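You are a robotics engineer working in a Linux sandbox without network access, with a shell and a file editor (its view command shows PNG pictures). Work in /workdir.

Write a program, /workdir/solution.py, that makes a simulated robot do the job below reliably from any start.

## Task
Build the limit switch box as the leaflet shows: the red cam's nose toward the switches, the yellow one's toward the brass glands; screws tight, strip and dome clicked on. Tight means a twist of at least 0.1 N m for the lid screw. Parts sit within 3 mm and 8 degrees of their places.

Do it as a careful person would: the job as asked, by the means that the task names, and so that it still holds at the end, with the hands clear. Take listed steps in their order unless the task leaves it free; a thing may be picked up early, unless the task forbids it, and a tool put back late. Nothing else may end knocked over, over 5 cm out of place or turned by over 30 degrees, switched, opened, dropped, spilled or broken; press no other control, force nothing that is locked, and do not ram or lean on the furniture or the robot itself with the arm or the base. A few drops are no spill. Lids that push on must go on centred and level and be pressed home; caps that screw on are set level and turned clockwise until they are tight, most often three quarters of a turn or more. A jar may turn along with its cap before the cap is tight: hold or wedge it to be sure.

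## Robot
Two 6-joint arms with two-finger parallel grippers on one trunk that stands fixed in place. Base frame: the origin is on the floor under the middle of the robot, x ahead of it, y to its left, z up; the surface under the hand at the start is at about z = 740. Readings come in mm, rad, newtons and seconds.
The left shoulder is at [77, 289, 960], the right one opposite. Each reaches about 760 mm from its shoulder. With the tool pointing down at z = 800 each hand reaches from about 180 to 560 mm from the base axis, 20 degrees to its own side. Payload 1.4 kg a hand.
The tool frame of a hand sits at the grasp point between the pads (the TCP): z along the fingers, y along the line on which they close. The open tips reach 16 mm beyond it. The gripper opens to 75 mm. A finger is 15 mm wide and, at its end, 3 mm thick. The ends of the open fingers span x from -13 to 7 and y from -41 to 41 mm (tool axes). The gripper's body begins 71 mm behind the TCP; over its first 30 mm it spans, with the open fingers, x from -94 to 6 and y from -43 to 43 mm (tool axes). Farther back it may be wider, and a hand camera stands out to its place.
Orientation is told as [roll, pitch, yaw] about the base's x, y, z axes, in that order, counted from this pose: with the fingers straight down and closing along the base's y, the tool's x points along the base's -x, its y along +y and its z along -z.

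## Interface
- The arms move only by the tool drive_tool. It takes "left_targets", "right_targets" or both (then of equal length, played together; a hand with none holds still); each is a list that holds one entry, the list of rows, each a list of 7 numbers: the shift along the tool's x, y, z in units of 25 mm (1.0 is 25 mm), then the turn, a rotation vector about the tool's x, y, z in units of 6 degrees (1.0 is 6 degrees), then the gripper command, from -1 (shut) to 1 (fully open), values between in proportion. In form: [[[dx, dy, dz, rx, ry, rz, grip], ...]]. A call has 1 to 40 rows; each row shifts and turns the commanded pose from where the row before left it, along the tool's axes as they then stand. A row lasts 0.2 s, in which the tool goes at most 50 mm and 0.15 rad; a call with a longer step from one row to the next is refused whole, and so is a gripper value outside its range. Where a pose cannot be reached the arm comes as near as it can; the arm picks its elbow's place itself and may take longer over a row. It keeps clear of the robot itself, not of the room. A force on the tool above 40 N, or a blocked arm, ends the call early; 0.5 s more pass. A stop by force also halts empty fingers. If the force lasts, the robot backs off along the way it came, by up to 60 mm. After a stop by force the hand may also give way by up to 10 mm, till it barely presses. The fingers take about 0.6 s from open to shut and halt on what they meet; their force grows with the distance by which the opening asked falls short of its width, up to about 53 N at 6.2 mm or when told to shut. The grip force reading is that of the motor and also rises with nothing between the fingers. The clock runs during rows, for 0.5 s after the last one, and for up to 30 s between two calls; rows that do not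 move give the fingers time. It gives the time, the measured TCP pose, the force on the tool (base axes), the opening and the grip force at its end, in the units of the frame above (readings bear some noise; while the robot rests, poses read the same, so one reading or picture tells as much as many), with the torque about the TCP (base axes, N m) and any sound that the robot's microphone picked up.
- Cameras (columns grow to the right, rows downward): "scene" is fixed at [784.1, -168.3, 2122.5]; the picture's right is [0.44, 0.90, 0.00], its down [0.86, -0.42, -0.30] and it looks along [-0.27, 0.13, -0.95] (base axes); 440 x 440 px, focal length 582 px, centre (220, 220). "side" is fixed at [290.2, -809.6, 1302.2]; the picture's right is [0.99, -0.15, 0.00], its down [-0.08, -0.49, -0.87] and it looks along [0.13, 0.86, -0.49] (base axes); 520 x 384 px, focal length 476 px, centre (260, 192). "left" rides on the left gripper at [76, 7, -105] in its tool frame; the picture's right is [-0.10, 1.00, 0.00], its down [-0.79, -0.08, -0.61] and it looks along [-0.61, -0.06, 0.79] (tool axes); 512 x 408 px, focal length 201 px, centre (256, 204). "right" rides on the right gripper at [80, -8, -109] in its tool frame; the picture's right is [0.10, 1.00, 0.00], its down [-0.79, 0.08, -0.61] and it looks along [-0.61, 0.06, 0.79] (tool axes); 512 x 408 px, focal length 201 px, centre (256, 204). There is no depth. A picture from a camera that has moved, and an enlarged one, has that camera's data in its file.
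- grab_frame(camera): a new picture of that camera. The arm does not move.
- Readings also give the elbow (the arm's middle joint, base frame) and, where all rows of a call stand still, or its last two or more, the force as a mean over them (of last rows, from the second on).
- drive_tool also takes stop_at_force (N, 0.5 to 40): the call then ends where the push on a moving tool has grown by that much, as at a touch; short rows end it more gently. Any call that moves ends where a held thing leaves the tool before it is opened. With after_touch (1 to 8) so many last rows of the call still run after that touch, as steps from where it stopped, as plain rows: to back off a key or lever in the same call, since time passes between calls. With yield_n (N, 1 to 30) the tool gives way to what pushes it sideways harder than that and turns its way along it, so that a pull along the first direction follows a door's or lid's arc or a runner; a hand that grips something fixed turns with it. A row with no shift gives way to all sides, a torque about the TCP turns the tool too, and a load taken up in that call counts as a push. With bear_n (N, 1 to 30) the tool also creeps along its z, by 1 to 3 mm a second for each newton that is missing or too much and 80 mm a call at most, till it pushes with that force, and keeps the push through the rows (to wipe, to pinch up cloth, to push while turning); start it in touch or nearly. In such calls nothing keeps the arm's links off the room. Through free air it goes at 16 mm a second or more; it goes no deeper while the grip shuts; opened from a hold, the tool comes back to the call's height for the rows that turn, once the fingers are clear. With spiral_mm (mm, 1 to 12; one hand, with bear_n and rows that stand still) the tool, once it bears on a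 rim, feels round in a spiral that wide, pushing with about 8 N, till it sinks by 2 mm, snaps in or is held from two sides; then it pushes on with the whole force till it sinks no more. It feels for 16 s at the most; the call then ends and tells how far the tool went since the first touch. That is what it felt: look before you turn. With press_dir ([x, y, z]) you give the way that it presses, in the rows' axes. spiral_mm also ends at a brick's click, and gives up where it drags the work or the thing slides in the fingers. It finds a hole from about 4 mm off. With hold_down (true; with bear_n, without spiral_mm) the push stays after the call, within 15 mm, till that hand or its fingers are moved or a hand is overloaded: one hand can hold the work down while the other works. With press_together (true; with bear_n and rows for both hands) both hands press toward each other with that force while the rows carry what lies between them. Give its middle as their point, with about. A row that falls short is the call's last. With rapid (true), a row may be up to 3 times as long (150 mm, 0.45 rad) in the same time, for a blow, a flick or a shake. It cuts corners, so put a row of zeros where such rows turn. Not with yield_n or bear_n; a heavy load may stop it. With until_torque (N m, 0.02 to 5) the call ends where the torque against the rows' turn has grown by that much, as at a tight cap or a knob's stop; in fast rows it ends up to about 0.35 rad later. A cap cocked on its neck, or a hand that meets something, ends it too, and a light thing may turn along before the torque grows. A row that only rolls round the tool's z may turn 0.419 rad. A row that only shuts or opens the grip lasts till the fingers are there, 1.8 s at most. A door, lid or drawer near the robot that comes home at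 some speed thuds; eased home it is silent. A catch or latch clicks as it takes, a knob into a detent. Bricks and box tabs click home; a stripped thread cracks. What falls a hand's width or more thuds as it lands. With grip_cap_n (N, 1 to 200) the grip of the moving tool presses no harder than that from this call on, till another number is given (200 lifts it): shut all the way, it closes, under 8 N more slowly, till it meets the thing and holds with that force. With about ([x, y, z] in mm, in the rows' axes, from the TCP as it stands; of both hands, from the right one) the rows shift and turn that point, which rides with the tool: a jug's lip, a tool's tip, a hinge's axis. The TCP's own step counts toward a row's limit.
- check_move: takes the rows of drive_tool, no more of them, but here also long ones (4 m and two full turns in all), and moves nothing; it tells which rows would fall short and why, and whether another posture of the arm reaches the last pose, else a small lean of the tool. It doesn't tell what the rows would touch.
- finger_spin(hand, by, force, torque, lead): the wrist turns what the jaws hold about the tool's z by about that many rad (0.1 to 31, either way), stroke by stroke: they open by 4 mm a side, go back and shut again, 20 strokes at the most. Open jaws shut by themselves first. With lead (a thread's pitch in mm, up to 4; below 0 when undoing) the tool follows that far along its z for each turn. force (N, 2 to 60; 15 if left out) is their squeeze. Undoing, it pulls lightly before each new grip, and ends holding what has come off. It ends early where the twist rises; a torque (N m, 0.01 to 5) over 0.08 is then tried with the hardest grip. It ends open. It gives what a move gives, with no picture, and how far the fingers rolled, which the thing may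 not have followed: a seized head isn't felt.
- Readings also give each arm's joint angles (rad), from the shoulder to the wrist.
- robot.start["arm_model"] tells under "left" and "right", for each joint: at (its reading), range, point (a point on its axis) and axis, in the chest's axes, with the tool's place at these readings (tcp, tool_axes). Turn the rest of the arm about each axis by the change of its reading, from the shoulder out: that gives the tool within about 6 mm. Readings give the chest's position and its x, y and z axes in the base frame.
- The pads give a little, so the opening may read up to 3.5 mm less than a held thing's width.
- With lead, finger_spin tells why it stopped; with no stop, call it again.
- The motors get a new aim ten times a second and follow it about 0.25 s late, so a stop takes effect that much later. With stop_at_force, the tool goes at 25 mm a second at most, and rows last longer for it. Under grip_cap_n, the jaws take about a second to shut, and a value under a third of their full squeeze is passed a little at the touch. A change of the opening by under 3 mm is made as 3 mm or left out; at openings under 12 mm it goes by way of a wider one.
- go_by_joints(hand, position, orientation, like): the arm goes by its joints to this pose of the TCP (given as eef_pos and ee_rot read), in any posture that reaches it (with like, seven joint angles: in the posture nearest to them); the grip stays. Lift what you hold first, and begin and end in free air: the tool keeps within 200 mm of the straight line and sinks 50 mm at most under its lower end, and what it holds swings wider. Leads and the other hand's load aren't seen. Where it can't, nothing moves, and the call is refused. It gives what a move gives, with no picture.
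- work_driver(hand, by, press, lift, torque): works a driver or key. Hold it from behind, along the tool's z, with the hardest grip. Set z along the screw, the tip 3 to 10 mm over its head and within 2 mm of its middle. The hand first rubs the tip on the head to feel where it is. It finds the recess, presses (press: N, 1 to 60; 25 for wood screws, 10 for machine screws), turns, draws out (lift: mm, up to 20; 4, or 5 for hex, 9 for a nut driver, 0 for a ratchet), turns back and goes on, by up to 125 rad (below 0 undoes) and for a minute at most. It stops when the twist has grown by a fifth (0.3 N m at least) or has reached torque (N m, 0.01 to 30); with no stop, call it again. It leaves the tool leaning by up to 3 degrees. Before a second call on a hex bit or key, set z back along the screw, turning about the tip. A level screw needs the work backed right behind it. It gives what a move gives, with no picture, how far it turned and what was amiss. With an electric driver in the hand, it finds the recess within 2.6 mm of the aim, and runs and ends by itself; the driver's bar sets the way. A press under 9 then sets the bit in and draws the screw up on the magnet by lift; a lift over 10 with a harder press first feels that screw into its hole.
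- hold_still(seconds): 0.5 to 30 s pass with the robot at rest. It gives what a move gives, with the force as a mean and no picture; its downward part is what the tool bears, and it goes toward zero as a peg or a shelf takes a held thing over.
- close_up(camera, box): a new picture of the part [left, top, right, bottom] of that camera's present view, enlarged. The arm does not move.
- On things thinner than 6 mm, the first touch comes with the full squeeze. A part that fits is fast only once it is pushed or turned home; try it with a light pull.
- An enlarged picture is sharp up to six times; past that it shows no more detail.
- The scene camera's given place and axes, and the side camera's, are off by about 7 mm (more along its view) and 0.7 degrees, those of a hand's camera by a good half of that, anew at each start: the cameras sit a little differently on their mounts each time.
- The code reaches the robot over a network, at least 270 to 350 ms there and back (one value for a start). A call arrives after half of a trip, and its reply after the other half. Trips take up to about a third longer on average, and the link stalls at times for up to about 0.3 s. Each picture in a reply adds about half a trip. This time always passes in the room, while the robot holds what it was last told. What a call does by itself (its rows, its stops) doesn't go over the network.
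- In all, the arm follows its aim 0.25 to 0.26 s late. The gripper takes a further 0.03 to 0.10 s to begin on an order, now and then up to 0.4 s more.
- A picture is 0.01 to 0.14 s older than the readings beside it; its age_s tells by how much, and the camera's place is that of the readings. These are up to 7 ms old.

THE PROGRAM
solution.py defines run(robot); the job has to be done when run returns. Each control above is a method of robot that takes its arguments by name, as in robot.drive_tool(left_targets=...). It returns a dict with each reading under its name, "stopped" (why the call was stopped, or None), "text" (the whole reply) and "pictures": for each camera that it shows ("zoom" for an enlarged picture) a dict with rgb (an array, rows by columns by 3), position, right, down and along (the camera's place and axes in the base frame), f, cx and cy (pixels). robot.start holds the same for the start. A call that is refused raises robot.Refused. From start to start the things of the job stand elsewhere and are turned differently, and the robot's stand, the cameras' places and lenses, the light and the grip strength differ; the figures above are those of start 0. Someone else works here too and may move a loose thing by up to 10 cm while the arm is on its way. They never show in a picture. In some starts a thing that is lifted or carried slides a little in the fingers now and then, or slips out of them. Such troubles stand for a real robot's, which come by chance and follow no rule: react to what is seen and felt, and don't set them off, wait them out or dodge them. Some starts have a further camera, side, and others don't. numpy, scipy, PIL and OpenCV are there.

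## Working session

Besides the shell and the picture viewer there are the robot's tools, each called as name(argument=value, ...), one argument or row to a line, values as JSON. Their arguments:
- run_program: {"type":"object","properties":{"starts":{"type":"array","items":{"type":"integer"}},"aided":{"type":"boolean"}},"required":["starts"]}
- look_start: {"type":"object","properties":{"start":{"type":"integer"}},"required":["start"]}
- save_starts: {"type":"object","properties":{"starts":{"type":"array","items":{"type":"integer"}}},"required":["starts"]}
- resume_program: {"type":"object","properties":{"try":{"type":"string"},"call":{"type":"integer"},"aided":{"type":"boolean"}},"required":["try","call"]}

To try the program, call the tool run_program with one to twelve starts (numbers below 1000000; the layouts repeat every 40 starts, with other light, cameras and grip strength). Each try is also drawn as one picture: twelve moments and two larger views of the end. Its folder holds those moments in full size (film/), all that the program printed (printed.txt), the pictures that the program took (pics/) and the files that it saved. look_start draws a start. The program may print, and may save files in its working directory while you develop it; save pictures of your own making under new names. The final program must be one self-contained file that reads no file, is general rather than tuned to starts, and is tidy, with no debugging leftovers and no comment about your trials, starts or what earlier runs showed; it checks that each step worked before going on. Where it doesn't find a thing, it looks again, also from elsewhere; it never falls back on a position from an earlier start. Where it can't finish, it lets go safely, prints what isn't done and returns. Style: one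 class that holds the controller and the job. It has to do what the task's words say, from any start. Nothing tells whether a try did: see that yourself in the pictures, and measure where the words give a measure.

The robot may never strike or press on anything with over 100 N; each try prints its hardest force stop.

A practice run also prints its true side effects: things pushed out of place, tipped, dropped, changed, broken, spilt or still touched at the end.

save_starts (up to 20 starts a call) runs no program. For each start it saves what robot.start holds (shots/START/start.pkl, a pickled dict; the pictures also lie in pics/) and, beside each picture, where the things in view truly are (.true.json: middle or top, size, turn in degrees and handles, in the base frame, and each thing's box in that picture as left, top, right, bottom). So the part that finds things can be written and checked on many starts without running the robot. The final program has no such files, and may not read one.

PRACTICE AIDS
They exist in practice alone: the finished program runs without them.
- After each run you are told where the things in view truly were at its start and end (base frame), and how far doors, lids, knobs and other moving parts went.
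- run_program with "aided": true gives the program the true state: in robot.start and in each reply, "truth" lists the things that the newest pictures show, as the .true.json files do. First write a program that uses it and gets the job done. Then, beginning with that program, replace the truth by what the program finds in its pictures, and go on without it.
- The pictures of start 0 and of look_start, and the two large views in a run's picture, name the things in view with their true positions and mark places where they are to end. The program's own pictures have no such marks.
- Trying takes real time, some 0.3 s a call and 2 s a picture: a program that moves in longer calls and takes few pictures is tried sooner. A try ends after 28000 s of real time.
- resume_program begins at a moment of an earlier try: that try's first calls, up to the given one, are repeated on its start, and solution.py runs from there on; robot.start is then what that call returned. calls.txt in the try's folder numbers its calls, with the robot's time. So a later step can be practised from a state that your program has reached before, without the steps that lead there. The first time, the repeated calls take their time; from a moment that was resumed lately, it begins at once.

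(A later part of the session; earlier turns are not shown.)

```bash
cd /workdir; wc -l src/*.py; cat build.sh
```

```text
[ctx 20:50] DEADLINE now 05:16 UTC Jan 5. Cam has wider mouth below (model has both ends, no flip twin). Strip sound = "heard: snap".
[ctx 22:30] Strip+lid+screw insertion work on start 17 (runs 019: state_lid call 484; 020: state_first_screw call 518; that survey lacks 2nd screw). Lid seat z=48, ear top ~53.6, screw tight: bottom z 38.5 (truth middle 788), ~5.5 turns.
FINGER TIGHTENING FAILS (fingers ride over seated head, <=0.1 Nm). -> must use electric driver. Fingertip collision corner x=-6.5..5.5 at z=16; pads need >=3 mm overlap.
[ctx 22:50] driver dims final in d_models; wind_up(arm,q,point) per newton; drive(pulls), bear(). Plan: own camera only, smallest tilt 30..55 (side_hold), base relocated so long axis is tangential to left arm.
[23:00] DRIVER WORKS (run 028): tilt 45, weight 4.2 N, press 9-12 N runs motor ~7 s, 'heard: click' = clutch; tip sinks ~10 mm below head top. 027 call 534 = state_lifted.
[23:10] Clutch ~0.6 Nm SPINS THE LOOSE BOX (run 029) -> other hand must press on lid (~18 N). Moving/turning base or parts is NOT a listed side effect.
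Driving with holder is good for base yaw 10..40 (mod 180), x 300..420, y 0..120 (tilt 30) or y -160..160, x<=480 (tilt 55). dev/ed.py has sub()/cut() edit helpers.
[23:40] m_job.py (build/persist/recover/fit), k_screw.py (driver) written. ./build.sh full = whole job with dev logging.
[01:55 Jan4] Screw upending: light grip by position (cap is quantised +25 N) + stroke on lid boss works. Sim is the bottleneck (1-2 s real per sim s): always run 12 starts.
[03:15 Jan4] applying fixes A-M after run 035 (nominal self-collision, taboo, line of sight, confirm from vantages, press ramp).
[04:00 Jan4] askew holds, site_trouble, dev/t_lay.py = offline plan test on all layouts. dev/full.py continues after failed steps (cap 2500 s).
[05:30 Jan4] 037 regression = mid-upper-arm ball vs guard (fixed). dev/t_dry.py K.. = whole job offline without perception (50 s each): RUN BEFORE EACH SIM RUN.
[Jan4] RUN 038: 9 of 12 built (69-79,86); failed 72 (driver), 73 (driver/leaflet not found), 86 (second screw, stow). src saved in bak/038
[07:45 Jan4] edits: sound tracking, pinch, play, trim limit, screw plan; next runs: 80-85,87-92 / 93-104 / 105-116
[09:45 Jan4] RUN 042: 8 of 9. edits after it dry-run OK; next: 93-104
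[Jan4] RUN 043 (93-104): 11 of 12; 103: yellow cam never picked but claimed
[11:45 Jan4] fixes after 043 (lean stopovers, shut-finger check, run_driver abort, lead tracking). next: 105-116
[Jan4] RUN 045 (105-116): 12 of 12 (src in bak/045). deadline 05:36
   385 src/a_geometry.py
   143 src/b_arm.py
   125 src/c_search.py
   215 src/d_models.py
    35 src/d_steps.py
   202 src/e_space.py
   186 src/e_tfind.py
   243 src/f_robot.py
   114 src/g_sight.py
   139 src/h_survey.py
   233 src/i_plan.py
   308 src/j_handle.py
   129 src/k_screw.py
   155 src/m_job.py
  2612 total
#!/bin/bash
# build.sh [experiment]: dev build, or the final file with no argument
cd /workdir
if [ -z "$1" ]; then cat src/[a-y]_*.py | grep -v 'self\.note(' > solution.py; else cat src/[a-y]_*.py dev/tail.py dev/$1.py > solution.py; fi
python3 -c "import ast;ast.parse(open('/workdir/solution.py').read())"
```

```bash
cd /workdir; cat src/j_handle.py
```

```text
    # ------------------------------------------------------------ picking up and letting go

    def watch(self, hand, name, reach):
        """Takes a new look at a part that lies on the table, unless it is hidden."""
        thing = self.things[name]
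        model = model_of(thing['kind'])
        view = self.facing(self.look(hand, apply(thing['X'], model['middle']), model['radius'] + reach + 4), [name])
        if in_sight(view, apply(thing['X'], model['point'][::len(model['point']) // 60])).mean() < 0.3:
            return
        X, _, firm = track(model, thing['X'], loosened(thing['firm'], 0.2 * reach, 0.1 * reach), view, reach)
        quality = judge(thing['kind'], X, [view])[0]
        self.note('watch', name, quality, np.degrees(np.linalg.norm(gap(thing['X'], X)[3:])), gap(thing['X'], X)[:3])
        if quality < KINDS[thing['kind']]['least'] - 0.12:
            raise RuntimeError(f'the {name} is not where it was')
        thing.update(X=unspun(thing['kind'], X, thing['X']), firm=firm)

    def pinch(self, hand, width):
        """Takes a thing of this width so lightly that it can still be swung in the fingers."""
        for attempt in range(3):
            self.set_grip(hand, width - PINCH)
            if self.now[f'{hand}_grip_force'] < 20 or attempt == 2:
                break
            self.set_grip(hand, width + 7)

    def pick(self, name, plan):
        hand, thing = plan['hand'], self.things[name]
        thing['X'] = thing['X'] @ plan['twin']

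        def short_by(rise):
            return drawn_back(thing['X'] @ plan['tool'], rise, name)

        self.go_to(hand, short_by(HOVER))
        self.set_grip(hand, WIDE if name == 'driver' else plan['width'] + 11, grip_cap_n=KINDS[thing['kind']]['squeeze'])
        self.watch(hand, name, 12)
        if self.room(hand, motor_joints(self.arms[hand], short_by(6)[None])[0], GRIPPER, [name])[0] < -4:
            raise RuntimeError(f'there is no room for this grip on the {name}')
        for rise in (30, 9):
            self.reach(hand, short_by(rise), 3)
            self.watch(hand, name, 4)
        self.glide(hand, short_by(0), 3, calm=7)
        if name in SCREWS and 'seat' in plan:
            self.pinch(hand, plan['width'])
        else:
            self.set_grip(hand, 0)
        self.note('grip', name, self.width(hand), plan['width'], self.now[f'{hand}_grip_force'], gap(self.tool(hand), short_by(0))[:3])
        if not (3 if plan.get('askew') else plan['width'] - 4.5) < self.width(hand) < plan['width'] + 3:
            raise RuntimeError(f'the fingers missed the {name}')
        G, tool = inverse(plan['tool']), self.tool(hand)
        self.load = dict(hand=hand, name=name, kind=thing['kind'], home=thing['X'], host='base',
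                         G=G, taken=G, slid=False, width=self.width(hand))
        gently, in_all = (70, 86) if name == 'driver' else (14, HOVER)
        self.glide(hand, shifted(tool, gently * upward(tool)), 4)
        self.glide(hand, shifted(tool, in_all * upward(tool)), 15)
        self.note('sag', gap(shifted(tool, in_all * UP), self.tool(hand)) * [1, 1, 1, 57, 57, 57], self.now[f'{hand}_ft_force'])
        self.watch_load()
        if not (self.load['seen'] or plan.get('askew')):
            self.put_down(self.load['home'])
            raise RuntimeError(f'the {name} is not seen in the fingers')

    def watch_load(self):
        """Sees how the load sits in the fingers: as it was taken, or else as it has slid. Returns the views."""
        hand, name, kind_ = (self.load[key] for key in ('hand', 'name', 'kind'))
        model = model_of(kind_)
        spots = [(90 * UP, 80), (5 * UP, 24)] if name == 'driver' else [(model['middle'], model['radius'] + 12)]
        views = [self.look(hand, apply(self.things[name]['X'], point), radius) for point, radius in spots]
        seen, tool = [self.facing(view, [name]) for view in views], views[0]['tool']
        sunk = kind_ in ('screw', 'driver') and not in_sight(seen[-1], apply(self.things[name]['X'], [2 * UP]))[0]
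        bit_shows = name == 'driver' and not sunk
        if kind_ == 'screw' and not sunk:
            self.load['taken'] = swung_screw(self.load['taken'], seen[0])

        def merit(X):
            return judge(kind_, X, seen)[0] + (0.3 * judge('bit', X, seen[1:])[0] - 0.1 if bit_shows else 0)

        taken = tool @ self.load['taken']
        grasp = tool[:3, :3], apply(tool, 10 * UP) - taken[:3, 3]
        held = best_fit(model, [taken], seen, 2, model['fine'], (taken, firmness([1, 0.5, 1], [1.2, 3, 1.2], *grasp)), 2)[0]
        swung = [tool @ pose(rot_y(turn), 10 * UP) @ pose(at=-10 * UP) @ self.load['taken']
                 for turn in np.arange(-4, 5) * min(6, 250 / model['radius'])]
        slid = best_fit(model, [held, *search(model, swung, seen[0], 9 + 0.07 * model['radius'], 2)], seen,
                        min(0.2 * model['radius'], 6), model['fine'], (taken, firmness([5, 0.7, 5], [2, 12, 2], *grasp)), 3)[0]
        if bit_shows:
            slid = max([slid, *swung_driver(slid, seen), *swung_driver(held, seen)], key=merit)
        quality, other = merit(held), merit(slid)
        self.note('load', name, quality, other, gap(self.load['taken'], inverse(tool) @ held) * [1, 1, 1, 57, 57, 57])
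        if not sunk and other > max(quality + 0.07 * (model['radius'] < SMALL) + 0.04 * bit_shows, KINDS[kind_]['least'] - 0.1):
            self.note('SLID', gap(self.load['taken'], inverse(tool) @ slid) * [1, 1, 1, 57, 57, 57])
            quality, held = other, slid
            self.load.update(taken=inverse(tool) @ slid, slid=self.load['slid'] or size(gap(taken, slid), 30) > 2.5)
        self.load['seen'] = quality > KINDS[kind_]['least'] - 0.2
        if self.load['seen']:
            self.load['G'], self.things[name]['X'] = inverse(tool) @ held, held
        return views

    def let_go(self, rise):
        """Opens the fingers a little, and draws them back from the load."""
        hand, name, self.load = self.load['hand'], self.load['name'], None
        self.set_grip(hand, WIDE if name == 'driver' else self.width(hand) + 8)
        tool = self.tool(hand)
        self.glide(hand, drawn_back(tool, 14, name), 4)
        self.glide(hand, drawn_back(tool, rise, name), 15)

    def put_down(self, put):
        """Sets the load down at this pose."""
        hand = self.load['hand']
        self.go_to(hand, shifted(put @ inverse(self.load['G']), HOVER * UP))
        self.watch_load()
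        tool = put @ inverse(self.load['G'])
        self.reach(hand, shifted(tool, 8 * UP))
        for height in range(5, -12, -3):
            self.glide(hand, shifted(tool, height * UP), 1, 1.2)
            self.note('lower', height, self.tool(hand)[2, 3] - tool[2, 3], self.now[f'{hand}_ft_force'])
            if self.tool(hand)[2, 3] - tool[2, 3] - height > 3:
                break
        self.glide(hand, shifted(self.tool(hand), -UP))
        self.let_go(HOVER)

    # ------------------------------------------------------------ fitting a part

    def fitted(self):
        return ['base', *(name for name, thing in self.things.items() if 'seat' in thing)]

    def loose(self):
        return [name for name in STEPS if name in self.things and 'seat' not in self.things[name]]

    def on_box(self, name):
        """Whether a thing was last known to be on or over the box."""
        x, y, z = apply(inverse(self.things['base']['X']), self.things[name]['X'][:3, 3])
        return abs(x) < 95 and abs(y) < 50 and z > 25

    def move_box(self, X):
        self.things['base']['X'] = X
        for name in self.fitted()[1:]:
            self.things[name]['X'] = X @ self.things[name]['seat']

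    def box(self):
        """The model of the box as far as it is built."""
        names = [name for name in self.fitted()[1:] if name not in INSIDE or 'lid' not in self.fitted()]
        return box_model(tuple((self.things[name]['kind'], *self.things[name]['seat'].ravel()) for name in names))

    def watch_box(self, hand, reach, *more, unseen=True):
        """Takes a new look at the box. Tells whether it is within reach of where it was, or unseen if it is hidden."""
        before, model = self.things['base']['X'], self.box()
        views = [self.facing(view, self.fitted()) for view in (self.look(hand, apply(before, 55 * UP), 92 + reach), *more)]
        if len(visible_edges(model, before, views[0], 5000)[0]) < 100:
            return unseen
        level = standing(before @ pose(at=55 * UP))
        prior = level, firmness([0.4 * reach, 0.4 * reach, 1.5], [0.5, 0.5, 0.15 * reach], about=55 * UP)
        X, score, _ = best_fit(model, [before, level], views, reach, 0.25, prior, 3 if reach > 4 else 0)
        found = score > BOX_FITS and angle(X[:3, 2], UP) < 4 and abs(X[2, 3] - TABLE) < 9
        self.note('box', score, gap(before, X) * [1, 1, 1, 57, 57, 57], X[2, 3] - TABLE, angle(X[:3, 2], UP))
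        if found:
            self.move_box(X)
        return found or reach < 12 and self.watch_box(hand, 12, *more)

    def find_box(self):
        """Looks for the box anew from high above, round where it was. Returns the hand that has found it."""
        before, model = standing(self.things['base']['X']), self.box()
        for attempt in range(6):
            self.move_box(before)
            middle, wanted = apply(before, 50 * UP), unit([*self.dice.normal(0, 0.4, 2), -1])
            hand = self.vantage([hand for hand in HANDS if attempt > 3 or not self.held(hand)], middle, 300 + 15 * attempt,
                                lambda along, q: -3 * along @ wanted, list(self.things))
            if hand:
                view, most = self.facing(self.look(hand, middle, 210 + 20 * attempt), self.fitted()), 50 if attempt < 2 else 180
                guesses = search(model, [before @ pose(rot_z(turn)) for turn in range(-most, most, 10)], view, 120 + 20 * attempt, 4)
                guesses = [standing(pose(X[:3, :3], on_level(view, project(view, apply(X, 50 * UP)), TABLE + 50))) for X in guesses]
                X = best_fit(model, [before, *guesses], [view], 10, 0.8, (before, firmness([200, 200, 5], [4, 4, 360])), 3)[0]
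                self.move_box(X)
                if self.watch_box(hand, 12, unseen=False):
                    return hand
        self.move_box(before)
        raise LookupError('the box was lost from sight')

    def offset(self, seat, reach=3):
        """Looks how far the load is from its seat: a shift and a turn, in the axes of what it goes into."""
        hand, name, host = (self.load[key] for key in ('hand', 'name', 'host'))
        views = self.watch_load()
        if host == 'base' and not self.watch_box(hand, reach, *views):
            raise RuntimeError('the box is not where it was')
        off = gap(seat, inverse(self.things[host]['X']) @ self.things[name]['X'])
        self.note('OFFSET', off * [1, 1, 1, 57, 57, 57], self.now[f"{hand}_ft_force"])
        return off

    def over(self, seat, height):
        """The tool's pose at which the load is this high above its seat."""
        return self.things[self.load['host']]['X'] @ shifted(seat, height * UP) @ inverse(self.load['G'])

    def line_up(self, seat, height):
        for within in (0.9, 0.9, 2, 2, 2):
            self.reach(self.load['hand'], self.over(seat, height), 2)
            off = self.offset(seat)
            if np.hypot(*off[:2]) < within and np.linalg.norm(off[3:]) < np.radians(1.3 * within):
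                break

    def engage(self, seat, entry):
        """Lines the load up over the mouth of its guides and works it in. Returns its height over the seat."""
        hand, name = self.load['hand'], self.load['name']
        for radius in (1.8, 2.4, 3.2):
            self.line_up(seat, entry + 4)
            if self.load['slid'] and np.isinf(self.trouble(hand, self.over(seat, 1)[None], self.load['width'] + 7, [0], [name])[0]):
                raise RuntimeError(f'the {name} has slid too far in the fingers')
            aside = np.zeros(3)
            for _ in range(3):
                self.glide(hand, self.over(shifted(seat, aside), entry - 1), 1, 1)
                self.rub(hand, self.over(shifted(seat, aside), entry - 1), radius)
                off = self.offset(seat)
                if off[2] < entry - 1.8:
                    return off[2]
                aside -= 0.8 * np.clip(off[:3] - [0, 0, entry - 0.5], -2, 2)
        raise RuntimeError(f'the {name} did not find its guides')

    def lower(self, seat, step):
        """Works the load down its guides."""
        hand, jams = self.load['hand'], 0
        height = self.engage(seat, step['entry'])
        while height > 1.2:
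            self.glide(hand, self.over(seat, max(height - 18, -3)), 1.6, 1.2 + 0.5 * jams)
            before, height = height, self.offset(seat)[2]
            if height > before - 1:
                if height < step['play'] + 0.3 * jams:
                    break
                jams += 1
                self.glide(hand, self.over(seat, height + 3), 3)
                if jams > 3:
                    raise RuntimeError(f"the {self.load['name']} did not go down")
                self.rub(hand, self.over(seat, height - 1), 1.2 + 0.7 * jams)

    def press_home(self, seat):
        """Presses ever harder till the load snaps in, then tries it with a light pull. Tells whether it holds."""
        hand = self.load['hand']
        for force in (9, 14, 18, 22, 27, 33):
            self.press(hand, force)
            self.note('press', force, self.now[f'{hand}_ft_force'])
            if self.sound == 'snap':
                break
        self.press(hand, force / 3)
        self.press(hand, 1)
        self.offset(seat)
        if self.sound == 'snap':
            self.press(hand, -3)
            return self.offset(seat)[2] < 3 and self.sound == 'snap'
        return False

    def insert(self, seat, step):
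        """Brings the load over its seat and home."""
        hand, name = self.load['hand'], self.load['name']
        self.go_to(hand, self.over(seat, step['clear'] + 30))
        self.offset(seat, 8)
        self.reach(hand, self.over(seat, step['clear'] + 10), 3)
        self.offset(seat)
        for _ in range(2):
            self.lower(seat, step)
            if not step['click'] or self.press_home(seat):
                return
            self.glide(hand, self.over(seat, step['entry'] + 4), 3, 1)
        raise RuntimeError(f'the {name} did not click home')

    def swing_screw(self, lean):
        """Strokes the held screw against the lid's boss, which swings it in the fingers to this lean."""
        hand, side = self.load['hand'], np.sign(lean - leaning(self.load['G']))
        first, last = -side * leaning(self.load['G']), -side * lean
        _, frame, hold = self.plan_swing(hand, self.load['G'], side)

        def at(slant, outward, upward=0):
            radius, height = (np.interp(slant, SWING[:, 0], SWING[:, column]) for column in (1, 2))
            return self.things['base']['X'] @ frame @ shifted(hold, (radius + outward, 0, height + upward))

        self.go_to(hand, at(first, 7, 40))
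        if not self.watch_box(hand, 8):
            raise RuntimeError('the box is not where it was')
        self.reach(hand, at(first, 7, 6), 2)
        self.watch_box(hand, 4)
        self.glide(hand, at(first, 4), 3)
        for slant in np.arange(first, max(last, 25), -15):
            self.glide(hand, at(slant, -6), 2)
        push = 2
        for _ in range(5):
            self.glide(hand, at(last, -push), 1.5)
            short = side * apply(inverse(self.tool(hand)), at(last, 0)[:3, 3])[0]
            self.note('push', push, short, apply(inverse(self.things['base']['X'] @ frame) @ self.tool(hand) @ self.load['G'], HEAD * UP), self.now[f'{hand}_ft_force'])
            if short < 0.6:
                break
            push += min(short + 0.5, 4)
        self.glide(hand, at(last, 8), 4)
        self.glide(hand, at(last, 8, 40))
        self.watch_load()
        self.note('UPEND', lean, leaning(self.load['G']), apply(self.load['G'], HEAD * UP))

    def confirm(self, hand, name, seat):
        """Looks whether a part sits in its seat, if need be from other sides. If so it is part of the box from now on."""
        kind_, model = STEPS[name]['kind'], model_of(STEPS[name]['kind'])
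        for attempt in range(3):
            middle, wanted = apply(self.things['base']['X'] @ seat, model['middle']), unit([*self.dice.normal(0, 0.8, 2), -1])
            if attempt:
                hand = self.vantage(HANDS, middle + 8 * UP, 200 + model['radius'], lambda along, q: -3 * along @ wanted,
                                    [name, *(set(self.fitted()) - {'lid'})]) or hand
            view = self.look(hand, middle, model['radius'] + 12)
            self.watch_box(hand, 6, view)
            X, seen = self.things['base']['X'] @ seat, [self.facing(view, [name])]
            Y = best_fit(model, [X], seen, 3, model['fine'], (X, firmness(1.5, 3)), 2)[0]
            quality = judge(kind_, Y, seen)[0]
            self.note('CONFIRM', name, quality, gap(X, Y) * [1, 1, 1, 57, 57, 57])
            if quality > KINDS[kind_]['least'] + 0.1 and size(gap(X, Y), 20) < 2.8 + 0.012 * model['radius']:
                self.things[name].update(X=X, seat=seat)
                return True
        return False
```

```bash
cd /workdir; cat src/k_screw.py src/m_job.py
```

```text
    # ------------------------------------------------------------ driving the screws

    def see_driver(self):
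        self.things['driver']['X'] = self.things['stand']['X'] @ IN_STAND
        if not self.inspect('driver'):
            raise RuntimeError('the driver is not in its stand')

    def plan_driver(self):
        """The grip for the driver. The nearer the hand is to its axis, the better the camera sees the screw."""
        X, best = self.things['driver']['X'], dict(cost=np.inf)
        for tilt, hand, twin in itertools.product(range(30, 66, 5), HANDS, KINDS['driver']['twins']):
            tool = X @ twin @ driver_hold(tilt)
            cost = ((tilt - 30) / 14) ** 2 + self.trouble(hand, np.array([tool, shifted(tool, 50 * UP)]), WIDE, (0, 45), ['driver']).max()
            if cost < best['cost'] and np.isfinite(self.trouble(hand, drawn_back(tool, HOVER, 'driver')[None], WIDE, [0], ['driver'])[0]):
                cost += max(self.plan_driving(hand, driver_hold(tilt), name)[0] for name in SCREWS)
                if cost < best['cost']:
                    best = dict(cost=cost, hand=hand, tool=driver_hold(tilt), width=42, twin=twin)
        if np.isinf(best['cost']):
            raise RuntimeError('no grip takes the driver to the screws')
        return best

    def plan_driving(self, hand, hold, name, enough=99.0):
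        """A cost, the driver's seat in a screw, and the pose in which the other hand can hold the lid down."""
        box, helper = self.things['base']['X'], HANDS[hand == 'left']
        recess = apply(STEPS[name]['seat'], RECESS * UP)
        seats = pose(axis_turns(2, np.radians(np.arange(0, 360, 10))), recess)
        tools = box @ seats @ hold
        toward_box = unit((seats @ hold)[:, :2, 2]) @ unit(-recess[:2])
        costs = self.trouble(hand, tools, 42, (-8, 55), ['driver'], 14) + 3 * np.maximum(0.2 - toward_box, 0) ** 2
        rests = np.array([pose(rot_z(turn) @ rot_y(tilt) @ DOWN, (x, y, LID_TOP + 6 * np.sin(np.radians(abs(tilt))))) @ pose(at=-16 * UP)
                          for x in (-45, 45) for y in (-22, 0, 22) for tilt in range(-45, 46, 15) for turn in range(0, 360, 20)])
        rest_costs = (self.trouble(helper, box @ rests, 16, (8, 45), (), HOLD_DOWN + 4)
                      + 1.4 - np.linalg.norm(rests[:, :2, 3] - recess[:2], axis=1) / 100)
        order = np.argsort(rest_costs + self.dice.uniform(0, 3, len(rests)))[:min(np.isfinite(rest_costs).sum(), 360)]

        def swept(arm, X, rise, press, own):
            """Balls round the arm above X, at X, and at the aim with which it presses there."""
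            high, low = motor_joints(self.arms[arm], np.array([shifted(X, rise * UP), X]))[0]
            true, guarded = self.arm_balls(arm, np.stack([high, low, low - press * wind_up(self.arms[arm], low)], 1), own)
            return np.array([true[:, [0, 1, 1]], guarded]).reshape(2, len(X), 3 * len(own) + 30, 4)

        own = np.vstack([carried(inverse(hold), filling(KINDS['driver']['blocks'][:2])), rough_hand(42)])
        best = np.inf, None, None
        while len(order) and best[0] > enough:
            index, order = np.split(order, [90])
            others = swept(helper, box @ rests[index], 45, HOLD_DOWN, rough_hand(16))
            for k in np.flatnonzero(np.isfinite(costs)):
                room = between(others, swept(hand, tools[k:k + 1], 55, 14, own)).min(0)
                total = np.where(room > 15, costs[k] + rest_costs[index] + 4 * np.maximum(1 - room / 60, 0) ** 2, np.inf)
                if total.min() < best[0]:
                    best = total.min(), seats[k], rests[index[total.argmin()]]
        return best

    def hold_down(self, hand, rest):
        """Presses on the lid with the fingertips, since the driver would turn the loose box along."""
        self.set_grip(hand, 16)
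        self.go_to(hand, self.things['base']['X'] @ shifted(rest, 45 * UP), alone=False)
        if not self.watch_box(hand, 12):
            raise RuntimeError('the box is not where it was')
        rest = self.things['base']['X'] @ rest
        self.reach(hand, shifted(rest, 8 * UP), 3)
        self.glide(hand, shifted(rest, -6 * UP), 2)
        self.press(hand, HOLD_DOWN)
        self.note('HOLD', gap(rest, self.tool(hand)) * [1, 1, 1, 57, 57, 57], self.now[f'{hand}_ft_force'])
        if np.abs(self.tool(hand) - rest)[:3, 3].max() > 13:
            raise RuntimeError(f'the {hand} hand slid off the lid')

    def set_bit(self, seat, name):
        """Lowers the held driver's bit onto a screw's head."""
        hand, aside = self.load['hand'], np.zeros(3)
        self.watch_load()
        self.reach(hand, self.over(seat, 20), 3)
        self.offset(seat, 8)
        for _ in range(3):
            self.line_up(seat, 8)
            self.glide(hand, self.over(shifted(seat, aside), -6), 0.7, 1.5)
            off = self.offset(seat)[:2]
            if np.hypot(*off) < 3.5:
                return
            aside[:2] -= unit(off)
            self.glide(hand, shifted(self.tool(hand), 14 * UP), 3)
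        raise RuntimeError(f'the driver missed the head of the {name}')

    def run_driver(self, seat):
        """The driver runs as long as it is pressed. Tells whether its clutch has clicked, and the bit not slipped off."""
        hand, self.sound = self.load['hand'], None
        self.press(hand, 4)
        for force in (8, *np.linspace(12, 21, 18)):
            self.note('running', (inverse(self.things['base']['X']) @ self.things['driver']['X'])[:3, 3] - seat[:3, 3], self.now[f'{hand}_ft_force'], self.now[f'{hand}_wrist_torque'])
            if self.sound == 'click' or size(gap(self.things['base']['X'] @ seat, self.things['driver']['X']), 0) > 19:
                break
            self.stand_still(hand, 1, press=force)
        clicked = self.sound == 'click'
        self.press(hand, 0.5)
        return clicked

    def tighten(self, name):
        """Drives a screw in till the clutch clicks, and looks whether its head is down."""
        if not self.load:
            if 'driver' in self.tried:
                self.see_driver()
            self.tried.add('driver')
            self.pick('driver', self.plan_driver())
            self.things['stand']['X'] = self.load['home'] @ inverse(IN_STAND)
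        hand, helper = self.load['hand'], HANDS[self.load['hand'] == 'left']
        cost, seat, rest = self.plan_driving(hand, inverse(self.load['G']), name, 1.8)
        self.note('DRIVING', name, cost, angle(self.load['G'][:3, 2], -UP))
        if np.isinf(cost):
            raise RuntimeError(f'the driver does not reach the {name}')
        self.go_to(hand, self.over(seat, 55))
        self.hold_down(helper, rest)
        self.set_bit(seat, name)
        clicked = self.run_driver(seat)
        self.glide(hand, self.over(seat, 8), 2, 1.5)
        self.glide(hand, self.over(seat, 55))
        self.back_off(helper)
        if not (clicked and self.confirm(hand, name, shifted(STEPS[name]['seat'], -THREAD * UP))):
            raise RuntimeError(f'the {name} did not come tight')

    def stow_driver(self):
        if self.load:
            hand, self.load['host'] = self.load['hand'], 'stand'
            self.watch_load()
            self.insert(IN_STAND, STOWING)
            self.let_go(HOVER)
            self.watch(hand, 'driver', 8)
        else:
            self.see_driver()

    # ------------------------------------------------------------ the job

    def back_off(self, hand):
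        """Draws a hand straight up till it is clear of things. A load comes along, unless it sits fast."""
        self.press(hand, 0)
        if not self.held(hand) and self.opening[hand] < 10:
            self.set_grip(hand, self.width(hand) + 8)
        for pace in (4, 8, 8, 10, 10, 10):
            goal = shifted(self.tool(hand), 20 * UP)
            q, slack = motor_joints(self.arms[hand], goal)
            if self.room(hand, self.joints(hand)[None])[0] > MARGIN or slack < 0 or self.arms_apart(hand, q[None])[0] < 3:
                break
            self.glide(hand, goal, pace, 1)
            if self.held(hand) and goal[2, 3] - self.tool(hand)[2, 3] > 16:
                self.press(hand, 0)
                self.let_go(20)
        self.aim[hand] = self.joints(hand)

    def recover(self):
        """After a mishap: draws the hands clear, sees where the box is, and lays a part that is still held aside."""
        hands = sorted(set(HANDS) - self.parked, key=lambda hand: (not self.held(hand), hand))
        for hand in hands:
            self.back_off(hand)
        if len(hands) > 1:
            self.park(hands[1])
            self.back_off(hands[0])
        if self.load and self.load['name'] == 'base':
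            self.put_down(self.load['home'])
        if 'driver' in self.things:
            self.find_box()
        if self.load and self.load['name'] in STEPS:
            self.put_down(self.plan_aside())

    def persist(self, action, *arguments):
        """Tries an action till it works, each time in a somewhat different way."""
        self.mishaps = []
        for attempt in range(TRIES):
            try:
                if attempt:
                    self.recover()
                return action(*arguments)
            except (RuntimeError, ValueError, self.robot.Refused) as mishap:
                self.note('MISHAP', mishap)
                print(f'Mishap: {mishap}')
                self.mishaps += [(hand, self.tool(hand)) for hand in HANDS if hand not in self.parked]
        raise RuntimeError(f'it went wrong {TRIES} times')

    def take(self, name, site=None):
        """Picks a part up, after a new look if a hand has been at it. Returns the plan for it."""
        if name not in self.things:
            self.seek(name)
        elif name in self.tried:
            near = apply(self.things[name]['X'], model_of(STEPS[name]['kind'])['middle'])
            if not self.inspect(name):
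                self.seek(name, near)
        self.tried.add(name)
        plan = self.plan(name, site)
        self.note('PLAN', name, plan['hand'], plan['cost'], 'put' in plan, plan['width'], angle((plan.get('seat', plan.get('put')) @ plan['tool'])[:3, 2], -UP))
        self.pick(name, plan)
        return plan

    def site_base(self):
        """Sets the base where both arms can work on it, after moving the parts that lie there."""
        for _ in range(6):
            plan = self.plan_site()
            if not plan:
                return
            for name in plan['in_way']:
                self.put_down(self.take(name, plan['put'])['put'])
            if not plan['in_way']:
                self.things['base']['firm'] = firmness(2, 1)
                self.pick('base', plan)
                self.put_down(plan['put'])
                if not self.watch_box(plan['hand'], 8):
                    raise RuntimeError('the base does not stand where it was put')

    def fit(self, name):
        """Takes a part to its seat, by way of the table where it has to be gripped anew."""
        step = STEPS[name]

        def is_home(hand, seat):
            return (self.sound == 'snap' or not step['click']) and self.confirm(hand, name, seat)

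        if name in self.things and self.on_box(name) and is_home(self.find_box(), step['seat']):
            return
        for _ in range(5):
            self.sound = None
            plan = self.take(name)
            if 'seat' in plan:
                if name in SCREWS:
                    plan['seat'] = self.point_down(name)
                self.insert(plan['seat'], step)
                self.let_go(step['clear'] + 30)
                if not is_home(plan['hand'], plan['seat']):
                    raise RuntimeError(f'the {name} is not seen in its seat')
                return
            self.put_down(plan['put'])
        raise RuntimeError(f'no grip takes the {name} to its seat')

    def point_down(self, name):
        """Swings the held screw till it points along the fingers, and grips it hard. Returns the seat that suits the hold."""
        hand = self.load['hand']
        cost, lean = self.plan_lean(hand, name, self.load['G'])
        springs = dict.fromkeys(BOTH, 7.0)      # by how many degrees it falls short on either side
        for stroke in range(6):
            side = 1 if lean > leaning(self.load['G']) else -1
            costs, seats = self.seat_costs(hand, name, inverse(self.load['G'])[None], np.array([self.load['width']]))
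            swung = cost + 0.3 * self.plan_swing(hand, self.load['G'], side)[0]
            if costs[0] < swung + 0.3 + 0.6 * stroke:
                self.set_grip(hand, 0)
                self.note('firm', self.width(hand), self.now[f'{hand}_grip_force'], cost, costs[0])
                return seats[0]
            if np.isinf(swung):
                break
            self.swing_screw(lean + side * springs[side])
            springs[side] = np.clip(springs[side] + side * (lean - leaning(self.load['G'])), 0, 20)
        raise RuntimeError(f'the {name} sits badly in the fingers')

    def leave(self):
        """Puts away what is still held, and takes the hands clear."""
        if self.load and self.load['name'] == 'driver':
            self.recover()
            self.stow_driver()
        elif self.load:
            self.recover()
        for hand in sorted(set(HANDS) - self.parked):
            self.back_off(hand)
            self.park(hand)

    def build(self):
        def fitting(*names):
            return [(f'fit the {name}', self.fit, name) for name in names]

        todo = [('find the base', self.locate_base), ('find the driver', self.locate_tall_things),
                ('find the parts', self.locate_parts), ('set the base within reach', self.site_base), *fitting(*INSIDE),
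                ('set the base within reach of the driver', self.site_base), *fitting('lid', *SCREWS),
                *[(f'tighten the {name}', self.tighten, name) for name in SCREWS],
                ('put the driver back', self.stow_driver), *fitting('drum', 'dome')]
        try:
            while todo:
                self.persist(*todo[0][1:])
                self.note('DONE', todo[0][0])
                del todo[0]
            print('The box is built.')
        except (RuntimeError, LookupError) as failure:
            print(f'Stopped, as {failure}. Not done:', '; '.join(words for words, *_ in todo))
        try:
            self.persist(self.leave)
        except (RuntimeError, LookupError) as failure:
            print(f'The hands could not be cleared, as {failure}.')


def run(robot):
    Assembler(robot).build()
```

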